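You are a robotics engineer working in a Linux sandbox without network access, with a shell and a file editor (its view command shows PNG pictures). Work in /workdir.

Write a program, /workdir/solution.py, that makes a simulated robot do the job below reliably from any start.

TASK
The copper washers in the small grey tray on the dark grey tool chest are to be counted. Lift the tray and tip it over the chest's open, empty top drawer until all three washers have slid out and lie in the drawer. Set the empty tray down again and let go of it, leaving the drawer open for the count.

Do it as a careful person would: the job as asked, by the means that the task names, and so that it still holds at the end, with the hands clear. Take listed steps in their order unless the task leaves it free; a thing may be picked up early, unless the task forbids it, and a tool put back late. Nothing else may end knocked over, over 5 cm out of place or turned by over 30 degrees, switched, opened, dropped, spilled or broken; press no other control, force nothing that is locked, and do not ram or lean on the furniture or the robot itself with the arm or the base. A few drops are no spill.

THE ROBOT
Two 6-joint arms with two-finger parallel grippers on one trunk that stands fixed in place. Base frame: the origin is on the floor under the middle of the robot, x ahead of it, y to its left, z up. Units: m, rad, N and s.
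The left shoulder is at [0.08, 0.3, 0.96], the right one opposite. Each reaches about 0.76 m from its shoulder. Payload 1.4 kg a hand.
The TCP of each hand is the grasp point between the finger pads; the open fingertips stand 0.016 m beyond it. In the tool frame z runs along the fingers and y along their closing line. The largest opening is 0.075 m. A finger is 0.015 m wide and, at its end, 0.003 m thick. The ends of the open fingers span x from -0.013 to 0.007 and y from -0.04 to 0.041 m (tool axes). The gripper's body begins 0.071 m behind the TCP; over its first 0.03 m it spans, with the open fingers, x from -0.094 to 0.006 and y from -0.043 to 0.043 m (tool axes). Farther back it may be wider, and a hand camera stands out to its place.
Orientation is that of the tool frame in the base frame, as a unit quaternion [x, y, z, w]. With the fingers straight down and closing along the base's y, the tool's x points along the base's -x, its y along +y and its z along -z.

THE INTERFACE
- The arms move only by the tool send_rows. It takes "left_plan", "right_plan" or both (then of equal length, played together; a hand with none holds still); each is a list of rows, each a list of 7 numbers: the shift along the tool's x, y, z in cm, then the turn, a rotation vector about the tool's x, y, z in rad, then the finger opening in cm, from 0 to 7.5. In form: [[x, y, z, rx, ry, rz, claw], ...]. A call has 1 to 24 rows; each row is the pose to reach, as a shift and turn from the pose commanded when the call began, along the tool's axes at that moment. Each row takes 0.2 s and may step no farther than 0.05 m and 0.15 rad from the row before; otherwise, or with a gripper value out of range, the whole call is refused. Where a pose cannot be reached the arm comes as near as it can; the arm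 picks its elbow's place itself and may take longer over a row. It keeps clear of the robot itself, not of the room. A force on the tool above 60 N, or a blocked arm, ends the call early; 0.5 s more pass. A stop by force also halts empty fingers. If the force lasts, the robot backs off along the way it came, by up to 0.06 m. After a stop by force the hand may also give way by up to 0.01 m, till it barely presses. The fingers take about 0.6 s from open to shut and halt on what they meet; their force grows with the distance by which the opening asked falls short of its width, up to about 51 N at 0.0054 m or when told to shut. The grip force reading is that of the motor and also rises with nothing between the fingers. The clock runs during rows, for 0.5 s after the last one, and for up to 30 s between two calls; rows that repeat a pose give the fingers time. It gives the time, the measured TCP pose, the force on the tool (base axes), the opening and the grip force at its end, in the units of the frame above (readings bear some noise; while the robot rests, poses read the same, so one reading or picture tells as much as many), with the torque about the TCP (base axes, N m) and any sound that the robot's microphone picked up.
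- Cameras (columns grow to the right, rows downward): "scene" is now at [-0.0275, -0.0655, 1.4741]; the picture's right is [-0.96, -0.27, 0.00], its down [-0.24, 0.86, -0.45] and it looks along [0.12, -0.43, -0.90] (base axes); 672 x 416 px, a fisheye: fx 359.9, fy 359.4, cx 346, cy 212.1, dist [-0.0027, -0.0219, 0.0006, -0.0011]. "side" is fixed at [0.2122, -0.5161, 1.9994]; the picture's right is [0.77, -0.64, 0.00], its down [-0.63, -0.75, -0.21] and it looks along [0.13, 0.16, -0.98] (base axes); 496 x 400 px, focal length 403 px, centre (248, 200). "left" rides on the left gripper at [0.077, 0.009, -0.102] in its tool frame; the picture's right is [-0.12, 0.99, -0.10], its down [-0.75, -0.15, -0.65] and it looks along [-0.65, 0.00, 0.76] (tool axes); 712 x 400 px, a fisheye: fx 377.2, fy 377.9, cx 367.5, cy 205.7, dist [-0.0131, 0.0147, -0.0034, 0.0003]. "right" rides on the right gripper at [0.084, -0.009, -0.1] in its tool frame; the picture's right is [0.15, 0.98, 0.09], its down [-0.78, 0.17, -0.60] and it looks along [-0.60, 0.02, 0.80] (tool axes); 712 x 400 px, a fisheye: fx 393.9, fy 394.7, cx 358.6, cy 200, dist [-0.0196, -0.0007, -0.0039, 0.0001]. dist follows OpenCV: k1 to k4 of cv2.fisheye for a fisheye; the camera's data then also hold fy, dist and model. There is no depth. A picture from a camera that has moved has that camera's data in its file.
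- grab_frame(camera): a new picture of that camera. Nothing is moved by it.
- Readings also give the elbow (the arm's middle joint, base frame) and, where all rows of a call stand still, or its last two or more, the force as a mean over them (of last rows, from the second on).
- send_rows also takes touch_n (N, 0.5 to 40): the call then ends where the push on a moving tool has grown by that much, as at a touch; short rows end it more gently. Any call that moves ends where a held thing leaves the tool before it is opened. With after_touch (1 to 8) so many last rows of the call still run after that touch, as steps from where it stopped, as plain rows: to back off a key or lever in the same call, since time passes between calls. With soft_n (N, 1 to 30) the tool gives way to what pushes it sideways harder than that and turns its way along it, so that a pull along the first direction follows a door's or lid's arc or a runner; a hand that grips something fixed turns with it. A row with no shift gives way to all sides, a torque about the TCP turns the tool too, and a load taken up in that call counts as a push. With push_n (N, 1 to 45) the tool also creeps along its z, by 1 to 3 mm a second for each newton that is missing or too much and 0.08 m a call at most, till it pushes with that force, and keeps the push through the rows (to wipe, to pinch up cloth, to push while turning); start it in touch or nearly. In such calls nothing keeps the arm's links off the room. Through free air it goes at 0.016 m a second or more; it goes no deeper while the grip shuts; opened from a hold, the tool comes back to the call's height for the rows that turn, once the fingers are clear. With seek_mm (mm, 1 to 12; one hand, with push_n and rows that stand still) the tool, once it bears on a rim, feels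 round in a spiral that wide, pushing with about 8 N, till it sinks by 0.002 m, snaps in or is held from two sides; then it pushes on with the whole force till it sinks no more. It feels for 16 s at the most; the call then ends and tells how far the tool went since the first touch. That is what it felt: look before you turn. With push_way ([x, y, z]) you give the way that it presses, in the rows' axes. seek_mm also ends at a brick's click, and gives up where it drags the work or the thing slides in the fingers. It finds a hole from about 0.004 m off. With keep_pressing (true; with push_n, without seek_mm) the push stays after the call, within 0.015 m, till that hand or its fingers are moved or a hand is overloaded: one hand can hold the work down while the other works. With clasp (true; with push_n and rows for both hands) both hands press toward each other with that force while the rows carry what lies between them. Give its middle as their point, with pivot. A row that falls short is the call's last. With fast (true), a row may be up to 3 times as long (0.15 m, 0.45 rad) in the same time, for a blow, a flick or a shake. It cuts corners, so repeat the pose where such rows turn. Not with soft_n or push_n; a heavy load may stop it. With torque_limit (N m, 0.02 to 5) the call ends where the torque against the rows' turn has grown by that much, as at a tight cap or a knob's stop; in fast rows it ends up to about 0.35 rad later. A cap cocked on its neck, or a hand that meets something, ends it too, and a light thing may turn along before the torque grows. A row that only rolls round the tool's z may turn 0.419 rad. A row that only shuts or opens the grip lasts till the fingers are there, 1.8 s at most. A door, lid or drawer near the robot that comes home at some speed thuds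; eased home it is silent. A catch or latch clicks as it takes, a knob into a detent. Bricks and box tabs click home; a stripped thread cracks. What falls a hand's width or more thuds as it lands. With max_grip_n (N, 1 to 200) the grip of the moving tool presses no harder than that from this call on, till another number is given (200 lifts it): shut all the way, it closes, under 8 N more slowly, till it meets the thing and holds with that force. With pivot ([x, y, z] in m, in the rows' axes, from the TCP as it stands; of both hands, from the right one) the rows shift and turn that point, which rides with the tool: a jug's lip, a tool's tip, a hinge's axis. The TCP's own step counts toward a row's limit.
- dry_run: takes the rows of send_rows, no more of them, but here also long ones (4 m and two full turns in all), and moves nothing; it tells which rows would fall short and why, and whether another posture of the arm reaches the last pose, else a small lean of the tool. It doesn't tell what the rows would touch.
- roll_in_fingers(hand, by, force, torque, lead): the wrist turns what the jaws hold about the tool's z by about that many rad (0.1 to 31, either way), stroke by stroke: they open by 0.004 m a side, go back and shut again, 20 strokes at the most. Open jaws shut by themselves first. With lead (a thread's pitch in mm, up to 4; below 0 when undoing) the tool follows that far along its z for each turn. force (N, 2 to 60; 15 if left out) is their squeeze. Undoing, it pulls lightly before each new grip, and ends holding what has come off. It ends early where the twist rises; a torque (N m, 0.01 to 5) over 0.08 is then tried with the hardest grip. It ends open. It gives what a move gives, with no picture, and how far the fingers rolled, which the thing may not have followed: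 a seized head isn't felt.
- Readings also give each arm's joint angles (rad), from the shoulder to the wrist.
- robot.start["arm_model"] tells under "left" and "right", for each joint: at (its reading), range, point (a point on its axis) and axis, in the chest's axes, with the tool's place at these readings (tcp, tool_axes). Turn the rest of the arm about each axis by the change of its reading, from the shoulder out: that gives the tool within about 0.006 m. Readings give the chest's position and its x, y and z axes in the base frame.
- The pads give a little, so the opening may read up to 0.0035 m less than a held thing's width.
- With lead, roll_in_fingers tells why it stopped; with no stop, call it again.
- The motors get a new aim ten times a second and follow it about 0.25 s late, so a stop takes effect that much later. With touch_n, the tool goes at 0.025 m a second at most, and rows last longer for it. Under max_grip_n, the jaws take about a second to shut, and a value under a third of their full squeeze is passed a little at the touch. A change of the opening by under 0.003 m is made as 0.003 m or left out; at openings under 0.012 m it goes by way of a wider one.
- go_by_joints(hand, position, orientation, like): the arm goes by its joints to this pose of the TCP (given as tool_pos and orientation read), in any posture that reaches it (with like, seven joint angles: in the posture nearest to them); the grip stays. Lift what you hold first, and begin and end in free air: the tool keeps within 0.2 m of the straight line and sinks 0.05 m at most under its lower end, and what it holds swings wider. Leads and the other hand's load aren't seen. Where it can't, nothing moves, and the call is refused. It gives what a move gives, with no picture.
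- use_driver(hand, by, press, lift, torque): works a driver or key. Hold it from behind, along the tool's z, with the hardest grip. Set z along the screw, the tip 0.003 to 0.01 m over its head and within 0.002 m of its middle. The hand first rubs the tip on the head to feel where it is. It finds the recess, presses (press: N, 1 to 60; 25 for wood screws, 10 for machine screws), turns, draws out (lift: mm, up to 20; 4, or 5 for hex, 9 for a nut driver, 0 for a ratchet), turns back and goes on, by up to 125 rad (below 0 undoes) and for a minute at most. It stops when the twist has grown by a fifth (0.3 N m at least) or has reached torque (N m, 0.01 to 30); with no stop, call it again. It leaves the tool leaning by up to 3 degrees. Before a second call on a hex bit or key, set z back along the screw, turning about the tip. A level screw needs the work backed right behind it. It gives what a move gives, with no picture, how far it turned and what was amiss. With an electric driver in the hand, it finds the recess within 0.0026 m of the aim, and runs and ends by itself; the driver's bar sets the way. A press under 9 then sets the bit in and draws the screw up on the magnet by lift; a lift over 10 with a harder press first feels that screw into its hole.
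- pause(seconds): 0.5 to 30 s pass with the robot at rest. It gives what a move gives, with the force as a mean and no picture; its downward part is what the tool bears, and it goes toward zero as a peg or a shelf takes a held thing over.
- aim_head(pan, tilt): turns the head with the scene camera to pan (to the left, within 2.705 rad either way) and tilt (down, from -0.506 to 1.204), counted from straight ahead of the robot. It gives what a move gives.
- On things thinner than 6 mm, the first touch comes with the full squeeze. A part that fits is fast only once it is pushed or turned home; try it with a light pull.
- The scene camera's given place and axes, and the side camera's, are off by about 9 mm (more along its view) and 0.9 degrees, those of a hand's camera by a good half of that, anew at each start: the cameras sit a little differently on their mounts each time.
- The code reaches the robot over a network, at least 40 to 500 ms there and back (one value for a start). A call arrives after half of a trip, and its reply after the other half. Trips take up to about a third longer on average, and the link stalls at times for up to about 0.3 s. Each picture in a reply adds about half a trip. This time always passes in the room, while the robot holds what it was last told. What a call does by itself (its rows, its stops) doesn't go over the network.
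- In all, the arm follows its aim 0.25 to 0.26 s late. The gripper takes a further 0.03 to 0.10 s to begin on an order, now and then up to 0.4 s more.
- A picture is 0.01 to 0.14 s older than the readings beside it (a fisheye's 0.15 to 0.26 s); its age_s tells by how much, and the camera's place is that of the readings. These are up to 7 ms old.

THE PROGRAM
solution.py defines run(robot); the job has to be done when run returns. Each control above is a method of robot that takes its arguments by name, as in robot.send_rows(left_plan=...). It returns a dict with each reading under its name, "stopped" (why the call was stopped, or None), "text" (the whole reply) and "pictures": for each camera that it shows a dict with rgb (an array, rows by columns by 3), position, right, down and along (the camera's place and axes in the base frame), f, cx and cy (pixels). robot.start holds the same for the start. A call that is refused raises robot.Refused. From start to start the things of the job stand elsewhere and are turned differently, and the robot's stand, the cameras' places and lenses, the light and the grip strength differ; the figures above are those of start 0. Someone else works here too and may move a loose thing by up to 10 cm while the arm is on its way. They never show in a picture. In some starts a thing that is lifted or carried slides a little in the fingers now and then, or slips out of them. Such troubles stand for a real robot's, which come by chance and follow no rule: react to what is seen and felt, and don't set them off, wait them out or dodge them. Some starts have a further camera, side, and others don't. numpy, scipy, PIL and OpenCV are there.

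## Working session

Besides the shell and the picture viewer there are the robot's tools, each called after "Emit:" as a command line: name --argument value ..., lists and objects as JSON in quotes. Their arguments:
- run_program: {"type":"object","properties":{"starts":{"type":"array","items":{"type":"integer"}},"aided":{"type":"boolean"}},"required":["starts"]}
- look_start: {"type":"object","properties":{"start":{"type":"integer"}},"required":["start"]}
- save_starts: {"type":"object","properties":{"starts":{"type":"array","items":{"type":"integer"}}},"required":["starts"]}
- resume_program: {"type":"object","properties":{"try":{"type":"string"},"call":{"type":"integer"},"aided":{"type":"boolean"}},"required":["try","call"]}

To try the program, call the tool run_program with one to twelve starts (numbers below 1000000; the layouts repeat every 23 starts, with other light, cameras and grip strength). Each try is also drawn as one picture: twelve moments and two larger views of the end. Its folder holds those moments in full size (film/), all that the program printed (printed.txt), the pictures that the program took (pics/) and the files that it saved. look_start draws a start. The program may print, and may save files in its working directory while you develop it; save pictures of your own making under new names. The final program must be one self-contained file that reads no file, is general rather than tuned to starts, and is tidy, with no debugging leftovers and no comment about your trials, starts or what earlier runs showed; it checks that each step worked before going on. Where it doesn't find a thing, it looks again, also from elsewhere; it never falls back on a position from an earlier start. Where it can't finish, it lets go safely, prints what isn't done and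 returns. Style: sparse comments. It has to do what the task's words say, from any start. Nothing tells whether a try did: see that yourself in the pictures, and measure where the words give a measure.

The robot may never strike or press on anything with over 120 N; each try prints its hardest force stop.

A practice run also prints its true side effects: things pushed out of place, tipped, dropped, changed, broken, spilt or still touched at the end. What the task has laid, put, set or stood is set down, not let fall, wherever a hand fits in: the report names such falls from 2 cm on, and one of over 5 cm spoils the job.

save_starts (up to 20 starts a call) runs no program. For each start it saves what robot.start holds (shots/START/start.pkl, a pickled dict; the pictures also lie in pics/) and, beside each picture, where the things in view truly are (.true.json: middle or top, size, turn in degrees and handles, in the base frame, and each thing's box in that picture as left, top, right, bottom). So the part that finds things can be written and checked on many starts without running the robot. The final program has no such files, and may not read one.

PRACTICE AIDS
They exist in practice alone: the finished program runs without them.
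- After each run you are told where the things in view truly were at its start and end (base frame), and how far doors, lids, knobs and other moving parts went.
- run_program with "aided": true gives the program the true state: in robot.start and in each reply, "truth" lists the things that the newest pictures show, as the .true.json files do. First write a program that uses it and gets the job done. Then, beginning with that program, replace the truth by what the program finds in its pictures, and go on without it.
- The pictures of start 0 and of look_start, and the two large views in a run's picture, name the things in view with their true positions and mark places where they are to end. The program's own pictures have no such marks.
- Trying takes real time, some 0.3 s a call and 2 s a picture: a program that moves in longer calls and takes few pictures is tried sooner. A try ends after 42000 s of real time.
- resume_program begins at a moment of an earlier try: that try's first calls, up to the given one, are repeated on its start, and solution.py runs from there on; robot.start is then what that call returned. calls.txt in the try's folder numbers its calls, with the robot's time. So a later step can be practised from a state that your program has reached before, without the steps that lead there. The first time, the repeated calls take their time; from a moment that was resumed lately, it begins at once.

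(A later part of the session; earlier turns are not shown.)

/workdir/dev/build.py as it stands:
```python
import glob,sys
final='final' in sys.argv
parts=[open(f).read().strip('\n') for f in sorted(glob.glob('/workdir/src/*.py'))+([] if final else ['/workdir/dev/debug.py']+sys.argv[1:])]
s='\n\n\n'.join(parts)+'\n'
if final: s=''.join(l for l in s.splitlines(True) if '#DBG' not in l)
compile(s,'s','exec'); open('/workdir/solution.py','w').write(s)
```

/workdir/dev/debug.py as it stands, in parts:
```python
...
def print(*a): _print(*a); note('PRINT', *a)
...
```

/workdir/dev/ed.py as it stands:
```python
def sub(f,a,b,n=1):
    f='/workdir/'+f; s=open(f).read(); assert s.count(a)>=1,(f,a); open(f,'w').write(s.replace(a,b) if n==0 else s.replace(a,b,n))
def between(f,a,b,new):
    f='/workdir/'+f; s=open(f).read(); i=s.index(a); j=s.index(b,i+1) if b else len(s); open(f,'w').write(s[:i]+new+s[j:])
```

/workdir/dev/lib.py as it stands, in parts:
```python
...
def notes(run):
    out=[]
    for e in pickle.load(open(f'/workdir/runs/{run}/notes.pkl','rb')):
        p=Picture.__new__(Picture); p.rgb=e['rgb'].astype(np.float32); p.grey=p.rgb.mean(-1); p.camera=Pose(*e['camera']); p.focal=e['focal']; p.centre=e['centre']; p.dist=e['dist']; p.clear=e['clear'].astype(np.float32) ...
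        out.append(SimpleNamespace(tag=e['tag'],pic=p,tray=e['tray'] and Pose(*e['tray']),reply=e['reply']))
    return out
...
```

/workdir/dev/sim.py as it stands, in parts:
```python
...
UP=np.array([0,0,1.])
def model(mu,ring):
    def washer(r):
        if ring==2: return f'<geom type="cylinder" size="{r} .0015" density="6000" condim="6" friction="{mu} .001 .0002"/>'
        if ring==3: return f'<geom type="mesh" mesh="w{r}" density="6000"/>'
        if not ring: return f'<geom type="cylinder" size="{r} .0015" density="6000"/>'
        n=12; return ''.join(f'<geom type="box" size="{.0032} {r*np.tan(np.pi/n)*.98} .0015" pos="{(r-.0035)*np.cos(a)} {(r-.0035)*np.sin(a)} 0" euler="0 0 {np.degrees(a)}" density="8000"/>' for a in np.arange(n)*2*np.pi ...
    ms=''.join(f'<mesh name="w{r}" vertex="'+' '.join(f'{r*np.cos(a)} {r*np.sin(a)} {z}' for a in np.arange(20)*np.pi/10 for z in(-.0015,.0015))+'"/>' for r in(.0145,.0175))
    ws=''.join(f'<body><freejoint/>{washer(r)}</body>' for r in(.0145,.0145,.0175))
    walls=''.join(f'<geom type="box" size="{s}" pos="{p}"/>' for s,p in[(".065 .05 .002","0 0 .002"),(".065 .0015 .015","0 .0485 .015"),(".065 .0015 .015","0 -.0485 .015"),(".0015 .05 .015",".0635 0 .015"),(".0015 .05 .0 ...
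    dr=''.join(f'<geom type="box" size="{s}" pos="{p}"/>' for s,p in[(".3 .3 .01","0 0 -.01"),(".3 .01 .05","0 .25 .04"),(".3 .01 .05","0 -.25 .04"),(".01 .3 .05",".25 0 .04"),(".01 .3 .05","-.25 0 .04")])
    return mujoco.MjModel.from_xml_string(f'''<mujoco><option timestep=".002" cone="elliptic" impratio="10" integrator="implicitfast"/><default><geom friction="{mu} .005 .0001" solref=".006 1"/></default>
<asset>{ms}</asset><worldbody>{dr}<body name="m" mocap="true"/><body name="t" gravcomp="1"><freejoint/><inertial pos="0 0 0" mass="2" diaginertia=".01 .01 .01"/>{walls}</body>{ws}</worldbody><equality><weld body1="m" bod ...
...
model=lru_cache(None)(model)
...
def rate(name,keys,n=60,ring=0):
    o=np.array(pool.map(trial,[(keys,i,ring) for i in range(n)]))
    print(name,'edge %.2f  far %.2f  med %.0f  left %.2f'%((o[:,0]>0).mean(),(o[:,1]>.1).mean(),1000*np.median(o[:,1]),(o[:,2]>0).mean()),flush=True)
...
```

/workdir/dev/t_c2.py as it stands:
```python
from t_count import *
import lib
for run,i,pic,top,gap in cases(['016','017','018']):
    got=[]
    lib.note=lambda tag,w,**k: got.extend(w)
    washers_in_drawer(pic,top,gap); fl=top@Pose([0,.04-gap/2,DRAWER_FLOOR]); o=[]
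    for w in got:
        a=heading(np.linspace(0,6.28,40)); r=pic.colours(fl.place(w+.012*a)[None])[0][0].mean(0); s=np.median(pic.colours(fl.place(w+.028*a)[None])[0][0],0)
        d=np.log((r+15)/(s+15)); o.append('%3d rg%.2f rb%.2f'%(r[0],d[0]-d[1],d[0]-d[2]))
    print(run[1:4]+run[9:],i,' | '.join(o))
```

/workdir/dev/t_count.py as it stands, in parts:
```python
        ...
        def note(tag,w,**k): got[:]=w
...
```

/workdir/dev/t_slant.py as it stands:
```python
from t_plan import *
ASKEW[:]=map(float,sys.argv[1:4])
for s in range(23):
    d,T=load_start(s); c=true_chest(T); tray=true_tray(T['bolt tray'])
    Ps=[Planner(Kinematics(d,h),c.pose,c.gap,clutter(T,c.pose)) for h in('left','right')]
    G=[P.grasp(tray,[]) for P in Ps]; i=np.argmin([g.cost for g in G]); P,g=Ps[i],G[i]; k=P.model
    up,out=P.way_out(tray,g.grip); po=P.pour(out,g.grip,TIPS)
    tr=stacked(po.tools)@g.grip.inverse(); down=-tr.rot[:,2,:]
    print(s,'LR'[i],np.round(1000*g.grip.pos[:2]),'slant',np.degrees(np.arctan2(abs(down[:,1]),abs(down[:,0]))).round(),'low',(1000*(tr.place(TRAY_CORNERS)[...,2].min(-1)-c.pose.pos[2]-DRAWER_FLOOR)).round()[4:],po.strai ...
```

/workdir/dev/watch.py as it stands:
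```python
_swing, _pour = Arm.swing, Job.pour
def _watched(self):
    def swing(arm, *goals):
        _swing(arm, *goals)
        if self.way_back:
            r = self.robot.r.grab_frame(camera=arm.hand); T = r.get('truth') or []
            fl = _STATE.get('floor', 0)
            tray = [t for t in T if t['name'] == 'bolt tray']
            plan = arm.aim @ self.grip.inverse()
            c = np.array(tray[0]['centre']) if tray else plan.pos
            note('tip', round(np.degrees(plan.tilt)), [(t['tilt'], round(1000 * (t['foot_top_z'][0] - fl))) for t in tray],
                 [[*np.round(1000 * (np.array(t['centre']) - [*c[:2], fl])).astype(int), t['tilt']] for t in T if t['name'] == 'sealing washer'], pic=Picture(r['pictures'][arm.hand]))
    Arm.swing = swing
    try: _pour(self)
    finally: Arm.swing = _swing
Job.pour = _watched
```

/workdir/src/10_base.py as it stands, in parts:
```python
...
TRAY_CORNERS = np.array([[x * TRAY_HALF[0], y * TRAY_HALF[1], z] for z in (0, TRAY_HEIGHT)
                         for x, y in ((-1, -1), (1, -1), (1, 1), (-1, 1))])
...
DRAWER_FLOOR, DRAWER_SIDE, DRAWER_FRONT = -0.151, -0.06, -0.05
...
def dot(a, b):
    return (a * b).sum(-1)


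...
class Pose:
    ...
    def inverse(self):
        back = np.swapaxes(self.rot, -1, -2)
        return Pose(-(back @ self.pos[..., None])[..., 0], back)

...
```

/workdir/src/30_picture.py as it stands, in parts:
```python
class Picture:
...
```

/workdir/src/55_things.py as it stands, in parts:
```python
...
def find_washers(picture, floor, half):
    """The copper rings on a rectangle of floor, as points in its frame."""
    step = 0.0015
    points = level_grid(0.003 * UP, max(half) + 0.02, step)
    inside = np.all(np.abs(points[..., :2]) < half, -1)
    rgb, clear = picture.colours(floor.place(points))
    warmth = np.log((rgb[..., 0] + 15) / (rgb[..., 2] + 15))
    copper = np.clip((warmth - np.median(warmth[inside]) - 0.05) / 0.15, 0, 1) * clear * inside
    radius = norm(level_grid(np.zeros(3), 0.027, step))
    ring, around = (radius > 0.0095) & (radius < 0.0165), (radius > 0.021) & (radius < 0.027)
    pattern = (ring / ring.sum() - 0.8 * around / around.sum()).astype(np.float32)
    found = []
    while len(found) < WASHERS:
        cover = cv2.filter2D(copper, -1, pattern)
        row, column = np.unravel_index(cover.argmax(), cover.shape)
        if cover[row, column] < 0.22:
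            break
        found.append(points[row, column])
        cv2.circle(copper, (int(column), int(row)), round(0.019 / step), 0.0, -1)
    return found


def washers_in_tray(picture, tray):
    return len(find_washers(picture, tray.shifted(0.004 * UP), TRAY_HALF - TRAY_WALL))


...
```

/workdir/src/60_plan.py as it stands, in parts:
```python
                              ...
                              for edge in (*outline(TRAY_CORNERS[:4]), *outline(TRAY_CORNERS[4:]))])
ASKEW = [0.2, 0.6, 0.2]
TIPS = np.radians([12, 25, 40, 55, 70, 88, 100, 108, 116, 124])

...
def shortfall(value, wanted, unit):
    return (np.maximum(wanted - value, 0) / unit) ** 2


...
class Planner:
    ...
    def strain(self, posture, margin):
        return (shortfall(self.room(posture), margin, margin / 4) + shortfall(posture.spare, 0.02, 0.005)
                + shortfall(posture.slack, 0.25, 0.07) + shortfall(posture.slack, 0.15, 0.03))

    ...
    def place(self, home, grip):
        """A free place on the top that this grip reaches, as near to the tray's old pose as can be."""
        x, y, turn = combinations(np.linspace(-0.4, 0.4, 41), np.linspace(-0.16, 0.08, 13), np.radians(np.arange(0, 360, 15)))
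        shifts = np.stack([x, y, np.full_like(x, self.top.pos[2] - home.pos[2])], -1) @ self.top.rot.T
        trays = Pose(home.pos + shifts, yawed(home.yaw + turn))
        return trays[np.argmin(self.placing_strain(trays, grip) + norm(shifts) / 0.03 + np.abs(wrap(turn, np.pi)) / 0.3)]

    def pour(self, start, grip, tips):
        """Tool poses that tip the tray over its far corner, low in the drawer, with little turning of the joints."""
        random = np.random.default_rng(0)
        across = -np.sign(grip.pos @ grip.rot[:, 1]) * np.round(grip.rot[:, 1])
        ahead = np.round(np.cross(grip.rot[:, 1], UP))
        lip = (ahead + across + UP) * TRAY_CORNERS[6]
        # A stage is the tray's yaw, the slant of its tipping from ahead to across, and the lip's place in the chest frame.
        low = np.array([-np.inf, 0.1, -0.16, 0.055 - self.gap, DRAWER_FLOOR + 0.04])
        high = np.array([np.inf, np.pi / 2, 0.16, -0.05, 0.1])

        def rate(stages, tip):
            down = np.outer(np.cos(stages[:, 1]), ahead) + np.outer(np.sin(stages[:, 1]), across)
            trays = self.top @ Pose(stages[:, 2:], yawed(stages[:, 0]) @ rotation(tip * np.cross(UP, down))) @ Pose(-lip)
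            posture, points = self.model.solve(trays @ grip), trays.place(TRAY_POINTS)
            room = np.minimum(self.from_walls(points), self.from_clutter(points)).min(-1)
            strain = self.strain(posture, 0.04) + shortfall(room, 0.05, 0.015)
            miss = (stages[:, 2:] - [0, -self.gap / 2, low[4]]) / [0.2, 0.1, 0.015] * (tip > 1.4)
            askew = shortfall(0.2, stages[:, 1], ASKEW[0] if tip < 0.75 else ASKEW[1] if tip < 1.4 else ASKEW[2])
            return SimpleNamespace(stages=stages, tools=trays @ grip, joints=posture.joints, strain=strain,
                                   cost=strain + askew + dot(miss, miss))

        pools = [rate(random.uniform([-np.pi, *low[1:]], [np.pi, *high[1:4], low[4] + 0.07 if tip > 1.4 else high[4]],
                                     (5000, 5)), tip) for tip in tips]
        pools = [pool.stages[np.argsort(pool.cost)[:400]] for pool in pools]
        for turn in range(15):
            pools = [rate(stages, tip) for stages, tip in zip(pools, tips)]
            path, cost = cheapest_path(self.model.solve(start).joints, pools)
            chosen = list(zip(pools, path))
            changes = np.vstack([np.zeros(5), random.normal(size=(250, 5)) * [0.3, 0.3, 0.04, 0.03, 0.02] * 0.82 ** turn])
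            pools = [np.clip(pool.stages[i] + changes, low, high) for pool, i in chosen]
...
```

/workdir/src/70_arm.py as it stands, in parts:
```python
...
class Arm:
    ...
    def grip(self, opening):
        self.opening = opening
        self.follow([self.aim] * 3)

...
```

View /workdir/dev/m.png

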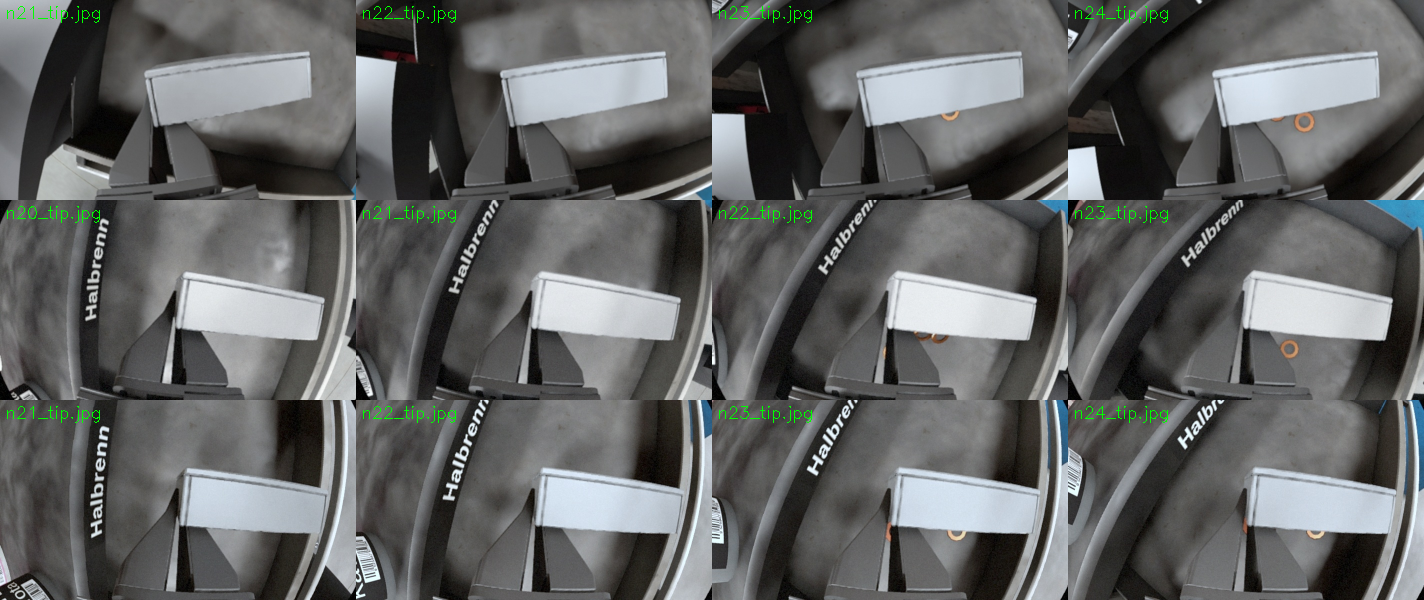

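```bash
cd /workdir/dev && pkill -f s2.py; python - <<'E'
from ed import *
sub('dev/sim.py','def model(mu,ring):','def model(mu,ring):\n    ring,k,sol=ring if isinstance(ring,tuple) else (ring,1,".006 1"); mu*=k')
sub('dev/sim.py','solref=".006 1"/></default>','solref="{sol}"/></default>')
E
cat > s2.py <<'E'
from sim import *
def sched(fin,h=40,back=0,S=[12,20,13,12]):
    T=[0,.2,.6,1,1.3,1.6,2]+[2+a for a,b in fin]; tips=[0,12,25,40,55,70,88]+[b for a,b in fin]
    K=[(t,a,np.interp(a,[40,60,88,124],S),np.interp(a,[0,88],[80,h]),np.interp(a,[95,124],[0,back]),0) for t,a in zip(T,tips)]
    return K+[(T[-1]+.6,88,K[-1][2],h+20,0,0)]
step=[(.5,88),(.9,98),(1.5,98),(1.9,106),(2.5,106),(2.9,114),(3.4,114),(3.8,122),(4.5,122)]
if __name__=='__main__':
  for ring in[(2,1,".006 1"),(2,.6,".006 1"),(2,1,".006 .5"),(2,1,".02 1"),(2,.6,".02 1"),(0,.6,".01 .6"),(1,1,".006 1"),(1,.6,".01 1")]:
    rate(str(ring)+' to 106',sched(step[:5]),40,ring)
E
timeout 570 python s2.py
```

```text
(2, 1, '.006 1') to 106 edge 0.20  far 0.00  med 34  left 0.20
(2, 0.6, '.006 1') to 106 edge 0.03  far 0.03  med 32  left 0.03
(2, 1, '.006 .5') to 106 edge 0.15  far 0.12  med 40  left 0.15
(2, 1, '.02 1') to 106 edge 0.95  far 1.00  med 659  left 0.12
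(2, 0.6, '.02 1') to 106 edge 0.90  far 1.00  med 667  left 0.00
(0, 0.6, '.01 .6') to 106 edge 0.00  far 0.05  med 33  left 0.00
(1, 1, '.006 1') to 106 edge 0.03  far 0.00  med 39  left 0.57
(1, 0.6, '.01 1') to 106 edge 0.07  far 0.00  med 33  left 0.05
```

```bash
cd /workdir/dev && cat > s3.py <<'E'
from s2 import *
for ring in[(0,.6,".01 .3"),(2,.7,".01 .35"),(3,.7,".012 .3")]:
  for name,k in dict(old=sched(step,40,0,[55,55,45,35]),s40=sched(step,40),s25=sched(step,25),s15=sched(step,15),q40=sched([(.5,88),(1.3,122),(2.5,122)],40),q25=sched([(.5,88),(1.3,122),(2.5,122)],25),q15=sched([(.5,88),(1.3,122),(2.5,122)],15)).items():
    rate(str(ring)+name,k,120,ring)
E
timeout 575 python s3.py
```

```text
(0, 0.6, '.01 .3')old edge 0.07  far 0.15  med 58  left 0.00
(0, 0.6, '.01 .3')s40 edge 0.03  far 0.10  med 50  left 0.00
(0, 0.6, '.01 .3')s25 edge 0.02  far 0.04  med 46  left 0.00
(0, 0.6, '.01 .3')s15 edge 0.00  far 0.03  med 38  left 0.00
(0, 0.6, '.01 .3')q40 edge 0.07  far 0.11  med 52  left 0.00
(0, 0.6, '.01 .3')q25 edge 0.05  far 0.06  med 40  left 0.00
(0, 0.6, '.01 .3')q15 edge 0.01  far 0.03  med 36  left 0.00
(2, 0.7, '.01 .35')old edge 0.11  far 0.37  med 79  left 0.00
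(2, 0.7, '.01 .35')s40 edge 0.03  far 0.03  med 36  left 0.00
(2, 0.7, '.01 .35')s25 edge 0.03  far 0.02  med 35  left 0.00
(2, 0.7, '.01 .35')s15 edge 0.03  far 0.03  med 34  left 0.00
(2, 0.7, '.01 .35')q40 edge 0.03  far 0.05  med 39  left 0.00
(2, 0.7, '.01 .35')q25 edge 0.02  far 0.03  med 37  left 0.00
(2, 0.7, '.01 .35')q15 edge 0.00  far 0.01  med 34  left 0.00
(3, 0.7, '.012 .3')old edge 0.04  far 0.24  med 78  left 0.00
```

```bash
cd /workdir/dev && python - <<'E'
from ed import *
sub('src/60_plan.py','0.055 - self.gap, DRAWER_FLOOR + 0.04])','0.055 - self.gap, DRAWER_FLOOR + 0.03])')
sub('src/60_plan.py','low = np.array([-np.inf, 0.1,','low = np.array([-np.inf, 0.18,')
sub('src/60_plan.py','''shortfall(0.2, stages[:, 1], ASKEW[0] if tip < 0.75 else ASKEW[1] if tip < 1.4 else ASKEW[2])''','''shortfall(0.2, stages[:, 1], 0.6 if 0.75 < tip < 1.4 else 0.2)''')
sub('src/60_plan.py','ASKEW = [0.2, 0.6, 0.2]\n','')
sub('dev/t_slant.py','ASKEW[:]=map(float,sys.argv[1:4])\n','')
sub('dev/watch.py','''        if self.way_back:''','''        if self.way_back and 80 < np.degrees((arm.aim @ self.grip.inverse()).tilt) < 110:''')
sub('dev/watch.py','''note('tip', round(np.degrees(plan.tilt)),''','''low = lambda tool: round(1000 * ((tool @ self.grip.inverse()).place(TRAY_CORNERS)[:, 2].min() - self.planner.top.pos[2] - DRAWER_FLOOR))
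            note('tip', round(np.degrees(plan.tilt)), 'aim', low(arm.aim), 'read', low(arm.tool), 'skew', round(1000 * arm.skew.pos[2]),''')
sub('dev/watch.py',", pic=Picture(r['pictures'][arm.hand]))",")")
between('src/55_things.py','    warmth = np.log','    radius = norm','''    warmth = np.clip(128 + 200 * np.log((rgb[..., 0] + 15) / (rgb[..., 2] + 15)), 0, 255).astype(np.uint8)
    usual = np.maximum(cv2.medianBlur(warmth, 61), np.median(warmth[inside]))
    copper = np.clip((warmth - usual - 10) / 30, 0, 1) * clear * inside
''')
E
python t_count.py 016 017 018 019; python t_slant.py | sed 's/\. / /g; s/\.\]/]/g'; python build.py watch.py
```

```text
42
0 R [-33 -48] slant [10 10 10 10 10 10 10 11 12 12] low [20 29 30 30 30 32] 0.1 4.0 [0.032 0.03  0.417 2.211]
1 L [-33 -48] slant [10 12 13 19 17 14 12 12 12 12] low [20 29 30 30 30 31] 0.0 3.6 [0.038 0.025 0.401 2.023]
2 R [-33 -48] slant [12 12 13 22 20 15 13 12 12 12] low [26 29 30 30 30 30] 0.0 4.8 [0.039 0.032 0.402 2.313]
3 L [-33 -48] slant [10 10 10 10 10 10 11 12 13 14] low [20 29 30 30 33 41] 1.3 8.7 [0.032 0.038 0.242 3.014]
4 R [-33 -48] slant [11 12 13 22 21 14 12 11 11 10] low [59 29 30 30 30 31] 0.1 5.4 [0.039 0.036 0.407 2.383]
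5 R [-33 -48] slant [12 12 13 23 22 13 10 10 10 10] low [83 30 31 31 30 32] 0.5 6.8 [0.038 0.039 0.407 2.45 ]
6 R [-33 -48] slant [11 10 10 10 10 10 10 11 12 11] low [20 29 30 30 30 30] 0.0 2.8 [0.038 0.029 0.463 2.003]
7 L [-33 -48] slant [11 12 12 18 17 14 13 12 12 10] low [24 29 30 30 30 30] 0.0 4.5 [0.037 0.035 0.374 2.01 ]
8 L [-33 -48] slant [10 10 10 10 10 10 10 11 12 14] low [20 29 30 30 31 42] 0.4 7.8 [0.034 0.047 0.245 3.37 ]
9 L [-33 -48] slant [12 12 12 21 19 13 12 12 11 10] low [47 30 30 30 30 32] 0.0 4.5 [0.038 0.03  0.413 2.157]
10 R [-33 -48] slant [11 12 12 22 19 14 12 11 11 12] low [21 29 30 30 30 31] 0.0 4.4 [0.04  0.033 0.405 2.385]
11 R [-26 -48] slant [12 12 13 23 23 15 15 18 20 22] low [76 29 38 51 64 31] 10.5 31.7 [0.006 0.011 0.372 2.989]
12 L [-33 -48] slant [12 12 12 18 18 13 12 12 11 12] low [20 29 30 30 30 32] 0.0 3.5 [0.039 0.024 0.405 2.059]
13 R [-33 -48] slant [12 12 13 23 22 15 13 12 11 11] low [56 29 30 30 32 33] 0.0 5.5 [0.039 0.037 0.405 2.458]
14 L [-33 -48] slant [11 12 12 17 17 14 12 12 11 12] low [20 29 30 30 30 31] 0.0 3.6 [0.038 0.038 0.402 2.186]
15 R [-33 -48] slant [11 12 13 19 17 14 12 12 12 12] low [20 29 30 30 30 30] 0.0 3.9 [0.032 0.03  0.404 2.155]
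16 R [-33 -48] slant [11 10 10 10 10 10 10 11 11 12] low [20 29 30 30 30 30] 0.0 3.3 [0.037 0.027 0.335 2.144]
17 R [-33 -48] slant [12 12 12 19 17 14 12 12 12 12] low [20 29 30 30 30 31] 0.0 4.2 [0.04  0.033 0.41  2.435]
18 L [-33 -48] slant [10 10 10 10 10 10 10 12 12 12] low [20 29 30 30 31 42] 0.4 7.4 [0.034 0.045 0.247 2.985]
19 R [-33 -48] slant [11 12 12 20 18 14 12 12 12 12] low [20 29 30 30 30 30] 0.0 4.0 [0.039 0.032 0.404 2.315]
20 L [-33 -48] slant [12 12 12 20 19 12 10 10 10 10] low [60 32 30 30 31 31] 0.5 6.5 [0.027 0.035 0.334 2.168]
21 R [-33 -48] slant [10 12 12 17 17 14 12 11 10 12] low [20 29 30 30 30 31] 0.0 3.6 [0.039 0.027 0.407 2.052]
22 R [-33 -48] slant [12 12 13 23 22 15 13 12 12 12] low [57 29 30 30 30 30] 0.0 5.1 [0.04  0.036 0.401 2.404]
```

View /workdir/dev/m.png

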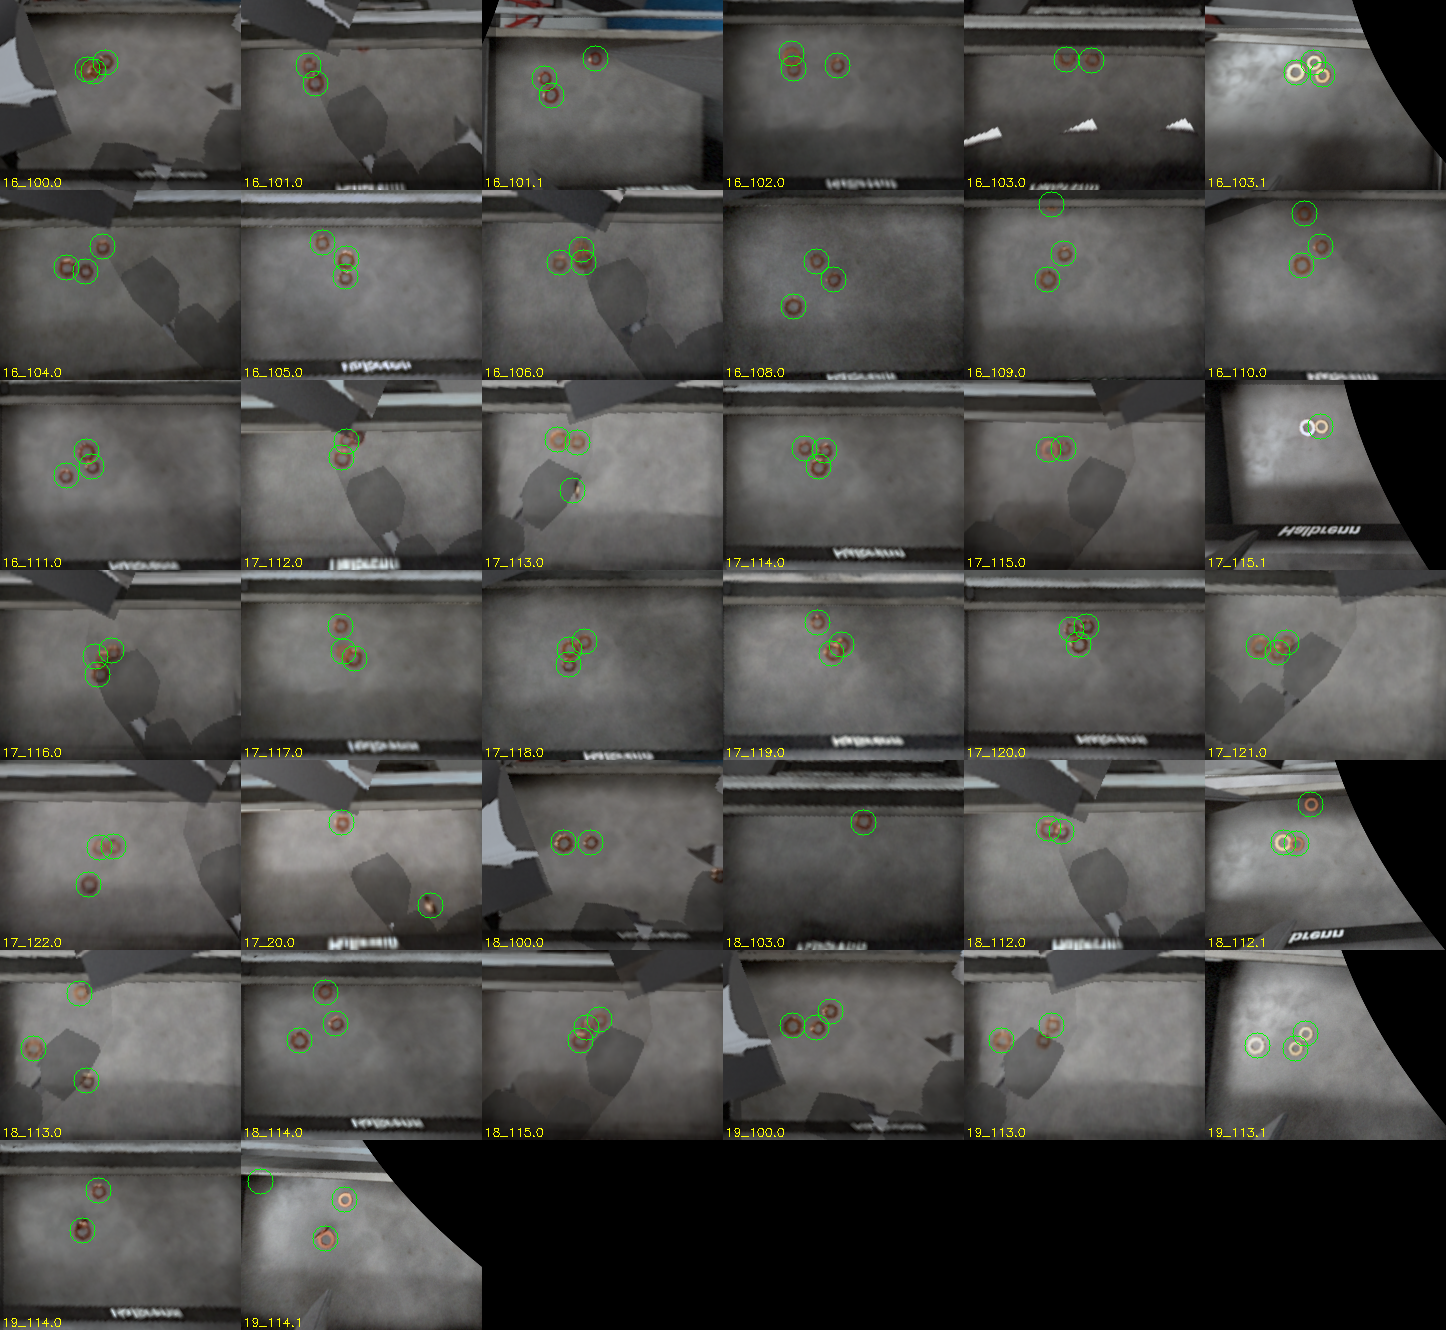

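```bash
cd /workdir/dev && python - <<'E'
from ed import *
sub('src/55_things.py','128 + 200 * np.log((rgb[..., 0] + 15) / (rgb[..., 2] + 15))','128 + 230 * np.log((rgb[..., 0] + 40) / (rgb[..., 2] + 40))')
between('src/60_plan.py','            strain = self.strain(posture, 0.04) + shortfall(room, 0.05, 0.015)','        pools = [rate(random','''            strain = self.strain(posture, 0.04) + shortfall(room, 0.05, 0.015)
            miss = (stages[:, 2:] - [0, -self.gap / 2, low[4]]) / [0.2, 0.1, 0.015]
            aimless = dot(miss, miss) * np.interp(tip, [1.3, 1.5, 1.8, 2.1], [0, 1, 1, 0.1])
            askew = shortfall(0.2, stages[:, 1], np.interp(tip, [0.7, 1.0, 1.2, 1.5, 1.9, 2.1], [0.2, 0.6, 0.6, 0.2, 0.2, 0.6]))
            return SimpleNamespace(stages=stages, tools=trays @ grip, joints=posture.joints, strain=strain,
                                   cost=strain + strain ** 2 + aimless + askew)

''')
E
python t_slant.py | sed 's/\. / /g; s/\.\]/]/g'; python t_c2.py | awk -F'|' '{printf "%s:%d ", substr($1,1,8), NF}'; sed -i "s/cases(\['016','017','018'\])/cases(['019'])/" t_c2.py; python t_c2.py; python - <<'E'
from lib import *
for pat in('016','017','018'):
  for f in sorted(glob.glob(f'/workdir/runs/{pat}*/notes.pkl')):
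    run=f.split('/')[-2]; print(run[9:],''.join(e.tag[1]+str(washers_in_tray(e.pic,e.tray)) for e in notes(run) if e.tag in('sight','show','spotted') and e.tray),end='  ')
E
```

```text
0 R [-33 -48] slant [10 10 10 10 10 10 10 12 13 14] low [20 29 30 30 30 45] 0.0 3.7 [0.032 0.029 0.417 2.211]
1 L [-33 -48] slant [11 12 12 18 17 14 12 12 12 10] low [20 29 30 30 30 33] 0.0 3.4 [0.038 0.026 0.407 2.023]
2 R [-33 -48] slant [12 12 13 21 20 14 13 12 12 11] low [36 29 30 30 30 32] 0.0 4.5 [0.038 0.033 0.41  2.243]
3 L [-33 -48] slant [11 12 12 15 17 15 15 17 24 30] low [20 29 30 30 35 80] 0.3 7.9 [0.034 0.025 0.242 2.121]
4 R [-33 -48] slant [11 12 13 22 22 14 11 10 10 10] low [62 29 30 30 33 35] 0.1 5.1 [0.039 0.036 0.406 2.413]
5 R [-33 -48] slant [12 12 13 23 20 13 10 10 11 10] low [62 32 30 33 38 57] 0.2 6.6 [0.038 0.039 0.407 2.473]
6 R [-33 -48] slant [11 10 10 10 10 10 10 10 11 12] low [20 29 30 30 30 33] 0.0 2.7 [0.04  0.029 0.425 1.998]
7 L [-33 -48] slant [12 11 12 17 17 14 12 12 11 10] low [23 29 30 30 30 33] 0.0 4.1 [0.04  0.034 0.374 1.973]
8 L [-33 -48] slant [10 10 10 10 10 10 12 12 15 16] low [21 29 30 30 43 68] 0.1 6.3 [0.037 0.046 0.407 2.963]
9 L [-33 -48] slant [12 12 12 20 18 13 12 12 10 10] low [47 30 30 30 31 39] 0.0 4.2 [0.038 0.03  0.409 2.128]
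10 R [-33 -48] slant [11 12 13 20 18 14 13 12 12 11] low [23 29 30 30 30 32] 0.0 4.3 [0.04  0.033 0.406 2.309]
11 R [-26 -48] slant [12 12 13 22 23 16 15 16 24 22] low [74 29 38 53 74 96] 0.4 16.2 [0.033 0.045 0.471 2.987]
12 L [-33 -48] slant [11 12 12 18 16 14 12 12 12 11] low [20 29 30 30 30 35] 0.0 3.4 [0.038 0.027 0.405 2.016]
13 R [-33 -48] slant [12 12 13 22 22 15 12 12 11 10] low [58 29 30 30 30 33] 0.0 5.2 [0.042 0.038 0.406 2.466]
14 L [-33 -48] slant [12 12 12 15 16 14 12 12 12 10] low [20 29 30 30 30 32] 0.0 3.5 [0.038 0.038 0.409 2.12 ]
15 R [-33 -48] slant [11 12 12 18 16 14 12 11 12 10] low [20 29 30 30 30 32] 0.0 3.7 [0.032 0.03  0.409 2.156]
16 R [-33 -48] slant [11 10 10 10 10 10 10 11 12 12] low [20 29 30 30 30 31] 0.0 3.1 [0.04  0.028 0.357 2.157]
17 R [-33 -48] slant [12 12 12 18 16 14 13 12 12 10] low [20 29 30 30 30 32] 0.0 4.2 [0.04  0.034 0.406 2.339]
18 L [-33 -48] slant [11 12 12 14 16 14 14 14 21 24] low [20 29 30 30 31 61] 0.2 5.7 [0.036 0.03  0.244 2.1  ]
19 R [-33 -48] slant [12 12 12 18 17 14 12 12 11 10] low [20 29 30 30 30 32] 0.0 3.9 [0.04  0.032 0.406 2.237]
20 L [-33 -48] slant [12 12 12 19 18 12 10 10 10 10] low [59 33 31 33 41 57] 0.2 6.2 [0.027 0.036 0.334 2.174]
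21 R [-33 -48] slant [12 12 12 16 16 14 12 12 11 10] low [20 29 30 30 30 33] 0.0 3.4 [0.04  0.028 0.419 2.006]
22 R [-33 -48] slant [11 11 13 23 22 15 12 12 13 13] low [60 29 30 30 30 32] 0.0 4.8 [0.043 0.037 0.4   2.433]
16_100 0:3 16_101 0:2 16_101 1:3 16_102 0:3 16_103 0:2 16_103 1:3 16_104 0:3 16_105 0:3 16_106 0:3 16_108 0:3 16_109 0:3 16_110 0:3 16_111 0:3 17_112 0:3 17_113 0:3 17_114 0:3 17_115 0:2 17_115 1:1 17_116 0:3 17_117 0:3 17_118 0:3 17_119 0:3 17_120 0:3 17_121 0:3 17_122 0:3 17_20 0 :2 18_100 0:2 18_103 0:1 18_112 0:2 18_112 1:3 18_113 0:3 18_114 0:3 18_115 0:3 19_100 0  56 rg0.43 rb0.72 |  68 rg0.34 rb0.53 |  68 rg0.32 rb0.53
19_113 0 113 rg0.35 rb0.61 | 105 rg0.29 rb0.50
19_113 1 188 rg0.10 rb0.33 | 195 rg0.08 rb0.26 | 183 rg0.03 rb0.11
19_114 0  73 rg0.41 rb0.55 |  64 rg0.47 rb0.66
19_114 1 152 rg0.48 rb0.72 | 208 rg0.33 rb0.57
100 p3i3h0i0i0  101 p3i3h0i0  102 p3i3h0i0  103 p3i3h0i0  104 p3i3h0i0  105 p3i3h0i0  106 p3i3h0i0  107 i3h0i0  108 p3i3h0i0  109 p3i3h0i0  110 p3i3h0i0  111 p3i3h0i0  112 p3i3h0i0  113 p3i3h0i0  114 p3i3h0i0  115 p3i3h0i0  116 p3i3h0i0  117 p3i3h0i0  118 p3i3h0i0  119 p3i3h0i0  120 p3i3h0i0  121 p3i3h0i0  122 p3i3h0i0  20 p3i3p2i3p2i2p2i2h0i0  100 p3i3h0i0i0  103 p3i3h0i0  112 p3i3h0i0  113 p3i3h0i0  114 p3i3h0i0  115 p3i3h0i0  
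```

```bash
cd /workdir/dev && python build.py watch.py
```

```text
(no output)
```

Emit:
run_program --starts '[103,118,120,112,115,110,105,109]' --aided true

```text
start 103: the program ran to its end; ended at 126 s after 81 calls; force stops 0; side effects: none; picture: runs/020_start103/film.png
truly, at the start (base frame, m): bolt tray middle [0.765, -0.228, 0.86], turned -40.0 degrees; grey chest first drawer inside top [0.683, -0.087, 0.694], turned -108.0 degrees; sealing washer middle [0.75, -0.215, 0.851], turned -40.0 degrees; sealing washer middle [0.792, -0.227, 0.851], turned -40.0 degrees; sealing washer middle [0.767, -0.256, 0.851], turned -40.0 degrees; grey chest first drawer middle [0.644, -0.075, 0.72], slid to 0.22 (shut 0.0, open 0.312)
truly, at the end (base frame, m): 
truly, parts that move: grey chest first drawer slides from 0 (shut) to 312 (open) mm: 220 at the start, 220 to 220 on the way, 220 at the end; grey chest second drawer slides from 0 (shut) to 312 (open) mm: 0 at the start, 0 to 0 on the way, 0 at the end; grey chest third drawer slides from 0 (shut) to 312 (open) mm: 46.9 at the start, 46.9 to 46.9 on the way, 46.9 at the end
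The tray stands empty on the chest; 3 of 3 washers are in sight in the drawer.

start 118: the program ran to its end; ended at 96 s after 69 calls; force stops 0; side effects: none; picture: runs/020_start118/film.png
truly, at the start (base frame, m): bolt tray middle [0.641, -0.03, 0.853], turned -1.0 degrees; grey chest first drawer inside top [0.419, -0.065, 0.687], turned -69.0 degrees; sealing washer middle [0.621, -0.029, 0.843], turned -1.0 degrees; sealing washer middle [0.662, -0.012, 0.843], turned -1.0 degrees; sealing washer middle [0.661, -0.05, 0.843], turned -1.0 degrees; grey chest first drawer middle [0.381, -0.079, 0.712], slid to 0.2934 (shut 0.0, open 0.312); paste tin middle [0.593, 0.123, 0.898], turned -44.0 degrees; wax tub middle [0.708, 0.265, 0.883], turned -65.0 degrees
truly, at the end (base frame, m): bolt tray middle [0.654, -0.022, 0.853], turned 0.0 degrees; grey chest first drawer inside top [0.419, -0.065, 0.687], turned -69.0 degrees; sealing washer middle [0.406, -0.097, 0.688], turned 157.0 degrees; sealing washer middle [0.377, -0.08, 0.688], turned 165.0 degrees; sealing washer middle [0.361, -0.117, 0.688], turned -39.0 degrees; paste tin middle [0.593, 0.123, 0.898], turned -44.0 degrees
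truly, parts that move: grey chest first drawer slides from 0 (shut) to 312 (open) mm: 293.4 at the start, 293.4 to 293.4 on the way, 293.4 at the end; grey chest second drawer slides from 0 (shut) to 312 (open) mm: 0 at the start, 0 to 0 on the way, 0 at the end; grey chest third drawer slides from 0 (shut) to 312 (open) mm: 0 at the start, 0 to 0 on the way, 0 at the end
The tray stands empty on the chest; 3 of 3 washers are in sight in the drawer.

start 120: the program ran to its end; ended at 174 s after 113 calls; force stops 0; side effects: none; picture: runs/020_start120/film.png
truly, at the start (base frame, m): bolt tray middle [0.705, -0.095, 0.846], turned 6.0 degrees; grey chest first drawer inside top [0.547, -0.051, 0.68], turned -62.0 degrees; sealing washer middle [0.686, -0.097, 0.837], turned 6.0 degrees; sealing washer middle [0.723, -0.075, 0.837], turned 6.0 degrees; sealing washer middle [0.727, -0.112, 0.837], turned 6.0 degrees; paste tin middle [0.624, 0.118, 0.891], turned -82.0 degrees; grey chest first drawer middle [0.511, -0.07, 0.706], slid to 0.22 (shut 0.0, open 0.312)
truly, at the end (base frame, m): bolt tray middle [0.718, -0.092, 0.846], turned 7.0 degrees; grey chest first drawer inside top [0.547, -0.051, 0.68], turned -62.0 degrees; sealing washer middle [0.395, -0.087, 0.682], turned 23.0 degrees; sealing washer middle [0.438, -0.122, 0.682], turned 126.0 degrees; sealing washer middle [0.447, -0.072, 0.682], turned 37.0 degrees; rag tub middle [0.251, 0.805, 1.036], turned -19.0 degrees; red chest first drawer middle [0.133, 0.71, 0.825], slid to 0.0 (shut 0.0, open 0.328)
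truly, parts that move: grey chest first drawer slides from 0 (shut) to 312 (open) mm: 220 at the start, 220 to 220 on the way, 220 at the end; red chest first drawer slides from 0 (shut) to 328 (open) mm: 0 at the start, 0 to 0 on the way, 0 at the end; grey chest second drawer slides from 0 (shut) to 312 (open) mm: 0 at the start, 0 to 0 on the way, 0 at the end; grey chest third drawer slides from 0 (shut) to 312 (open) mm: 0 at the start, 0 to 0 on the way, 0 at the end
Trying again: the tray slipped out of the fingers.
The tray stands empty on the chest; 2 of 3 washers are in sight in the drawer.

start 112: the program ran to its end; ended at 123 s after 83 calls; force stops 0; side effects: none; picture: runs/020_start112/film.png
truly, at the start (base frame, m): bolt tray middle [0.373, 0.72, 0.864], turned 44.0 degrees; grey chest first drawer inside top [0.269, 0.608, 0.698], turned -24.0 degrees; sealing washer middle [0.359, 0.706, 0.854], turned 44.0 degrees; sealing washer middle [0.375, 0.746, 0.854], turned 44.0 degrees; sealing washer middle [0.402, 0.719, 0.854], turned 44.0 degrees; grey chest first drawer middle [0.252, 0.57, 0.723], slid to 0.22 (shut 0.0, open 0.312); paste tin middle [0.221, 0.832, 0.897], turned -45.0 degrees; balance weight middle [0.625, -0.314, 0.795], turned -34.0 degrees; balancer main switch middle [0.573, -0.392, 0.649], turned to 0.0 degrees (shut 0.0, open 90.0); grey chest second drawer middle [0.34, 0.772, 0.623], slid to 0.0 (shut 0.0, open 0.312); balance weight middle [0.725, -0.38, 0.795], turned -34.0 degrees; pliers middle [0.784, -0.252, 0.794], turned 36.0 degrees; wax tub middle [0.246, 1.028, 0.894], turned -17.0 degrees; grey chest third drawer middle [0.34, 0.772, 0.523], slid to 0.0 (shut 0.0, open 0.312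)
truly, at the end (base frame, m): bolt tray middle [0.387, 0.737, 0.864], turned 43.0 degrees; grey chest first drawer inside top [0.269, 0.608, 0.698], turned -24.0 degrees; sealing washer middle [0.176, 0.499, 0.699], turned -104.0 degrees; sealing washer middle [0.213, 0.512, 0.699], turned -15.0 degrees; sealing washer middle [0.194, 0.565, 0.699], turned -178.0 degrees; grey chest first drawer middle [0.252, 0.57, 0.723], slid to 0.22 (shut 0.0, open 0.312)
truly, parts that move: grey chest first drawer slides from 0 (shut) to 312 (open) mm: 220 at the start, 220 to 220 on the way, 220 at the end; balancer main switch turns from 0 (shut) to 90 (open) degrees: 0 at the start, 0 to 0 on the way, 0 at the end; grey chest second drawer slides from 0 (shut) to 312 (open) mm: 0 at the start, 0 to 0 on the way, 0 at the end; grey chest third drawer slides from 0 (shut) to 312 (open) mm: 0 at the start, 0 to 0 on the way, 0 at the end
The tray stands empty on the chest; 3 of 3 washers are in sight in the drawer.

start 115: the program ran to its end; ended at 111 s after 79 calls; force stops 0; side effects: none; picture: runs/020_start115/film.png
truly, at the start (base frame, m): bolt tray middle [0.303, -0.782, 0.858], turned -90.0 degrees; grey chest first drawer inside top [0.324, -0.59, 0.692], turned -158.0 degrees; sealing washer middle [0.303, -0.762, 0.849], turned -90.0 degrees; sealing washer middle [0.321, -0.802, 0.849], turned -90.0 degrees; sealing washer middle [0.283, -0.802, 0.849], turned -90.0 degrees; grey chest first drawer middle [0.309, -0.552, 0.718], slid to 0.262 (shut 0.0, open 0.312)
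truly, at the end (base frame, m): bolt tray middle [0.308, -0.799, 0.858], turned -90.0 degrees; grey chest first drawer inside top [0.324, -0.59, 0.692], turned -158.0 degrees; sealing washer middle [0.346, -0.543, 0.694], turned -122.0 degrees; sealing washer middle [0.3, -0.555, 0.694], turned -96.0 degrees; sealing washer middle [0.33, -0.576, 0.694], turned 73.0 degrees; grey chest first drawer middle [0.309, -0.552, 0.718], slid to 0.262 (shut 0.0, open 0.312)
truly, parts that move: grey chest first drawer slides from 0 (shut) to 312 (open) mm: 262 at the start, 262 to 262 on the way, 262 at the end; grey chest second drawer slides from 0 (shut) to 312 (open) mm: 47.2 at the start, 47.2 to 47.2 on the way, 47.2 at the end; grey chest third drawer slides from 0 (shut) to 312 (open) mm: 37.7 at the start, 37.7 to 37.7 on the way, 37.7 at the end; grey chest fourth drawer slides from 0 (shut) to 312 (open) mm: 0 at the start, 0 to 0 on the way, 0 at the end
The tray stands empty on the chest; 3 of 3 washers are in sight in the drawer.

start 110: the program ran to its end; ended at 96 s after 70 calls; force stops 0; side effects: none; picture: runs/020_start110/film.png
truly, at the start (base frame, m): bolt tray middle [0.598, 0.019, 0.848], turned 0.0 degrees; grey chest first drawer inside top [0.404, -0.074, 0.682], turned -68.0 degrees; sealing washer middle [0.578, 0.019, 0.838], turned 0.0 degrees; sealing washer middle [0.618, 0.036, 0.838], turned 0.0 degrees; sealing washer middle [0.617, -0.002, 0.838], turned 0.0 degrees; paste tin middle [0.534, 0.237, 0.893], turned -59.0 degrees; grey chest first drawer middle [0.366, -0.089, 0.708], slid to 0.3076 (shut 0.0, open 0.312); wax tub middle [0.723, 0.294, 0.878], turned -111.0 degrees
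truly, at the end (base frame, m): 
truly, parts that move: grey chest first drawer slides from 0 (shut) to 312 (open) mm: 307.6 at the start, 307.6 to 307.6 on the way, 307.6 at the end; red chest first drawer slides from 0 (shut) to 328 (open) mm: 35.9 at the start, 35.9 to 35.9 on the way, 35.9 at the end; grey chest second drawer slides from 0 (shut) to 312 (open) mm: 48 at the start, 48 to 48 on the way, 48 at the end; grey chest third drawer slides from 0 (shut) to 312 (open) mm: 33.3 at the start, 33.3 to 33.3 on the way, 33.3 at the end
The tray stands empty on the chest; 3 of 3 washers are in sight in the drawer.

start 105: the program ran to its end; ended at 111 s after 75 calls; force stops 0; side effects: none; picture: runs/020_start105/film.png
truly, at the start (base frame, m): bolt tray middle [0.676, -0.043, 0.854], turned 0.0 degrees; grey chest first drawer inside top [0.506, 0.008, 0.688], turned -68.0 degrees; sealing washer middle [0.656, -0.043, 0.844], turned 0.0 degrees; sealing washer middle [0.696, -0.025, 0.844], turned 0.0 degrees; sealing washer middle [0.696, -0.063, 0.844], turned 0.0 degrees; paste tin middle [0.607, 0.138, 0.899], turned -16.0 degrees; grey chest first drawer middle [0.468, -0.007, 0.713], slid to 0.2382 (shut 0.0, open 0.312); wax tub middle [0.783, 0.277, 0.884], turned -64.0 degrees
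truly, at the end (base frame, m): bolt tray middle [0.665, -0.039, 0.854], turned -4.0 degrees; grey chest first drawer inside top [0.506, 0.008, 0.688], turned -68.0 degrees; sealing washer middle [0.388, 0.015, 0.689], turned -19.0 degrees; sealing washer middle [0.436, 0.013, 0.689], turned 12.0 degrees; sealing washer middle [0.402, 0.029, 0.691], turned 95.0 degrees; paste tin middle [0.607, 0.138, 0.899], turned -16.0 degrees
truly, parts that move: grey chest first drawer slides from 0 (shut) to 312 (open) mm: 238.2 at the start, 238.2 to 238.2 on the way, 238.2 at the end; grey chest second drawer slides from 0 (shut) to 312 (open) mm: 0 at the start, 0 to 0 on the way, 0 at the end; grey chest third drawer slides from 0 (shut) to 312 (open) mm: 41.6 at the start, 41.6 to 41.6 on the way, 41.6 at the end
The tray stands empty on the chest; 3 of 3 washers are in sight in the drawer.

start 109: the program ran to its end; ended at 95 s after 70 calls; force stops 0; side effects: none; picture: runs/020_start109/film.png
truly, at the start (base frame, m): bolt tray middle [0.68, -0.046, 0.854], turned -4.0 degrees; grey chest first drawer inside top [0.45, -0.026, 0.688], turned -72.0 degrees; sealing washer middle [0.66, -0.044, 0.844], turned -4.0 degrees; sealing washer middle [0.702, -0.029, 0.844], turned -4.0 degrees; sealing washer middle [0.699, -0.067, 0.844], turned -4.0 degrees; paste tin middle [0.648, 0.125, 0.899], turned -112.0 degrees; grey chest first drawer middle [0.411, -0.038, 0.714], slid to 0.3045 (shut 0.0, open 0.312); wax tub middle [0.819, 0.248, 0.884], turned -64.0 degrees
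truly, at the end (base frame, m): bolt tray middle [0.692, -0.043, 0.854], turned -2.0 degrees; grey chest first drawer inside top [0.45, -0.026, 0.688], turned -72.0 degrees; sealing washer middle [0.387, -0.003, 0.689], turned 11.0 degrees; sealing washer middle [0.422, -0.044, 0.689], turned 4.0 degrees; sealing washer middle [0.431, 0.012, 0.689], turned 46.0 degrees
truly, parts that move: grey chest first drawer slides from 0 (shut) to 312 (open) mm: 304.5 at the start, 304.5 to 304.5 on the way, 304.5 at the end; grey chest second drawer slides from 0 (shut) to 312 (open) mm: 0 at the start, 0 to 0 on the way, 0 at the end; grey chest third drawer slides from 0 (shut) to 312 (open) mm: 0 at the start, 0 to 0 on the way, 0 at the end; grey chest fourth drawer slides from 0 (shut) to 312 (open) mm: 59.7 at the start, 59.7 to 59.7 on the way, 59.7 at the end
The tray stands empty on the chest; 3 of 3 washers are in sight in the drawer.
```

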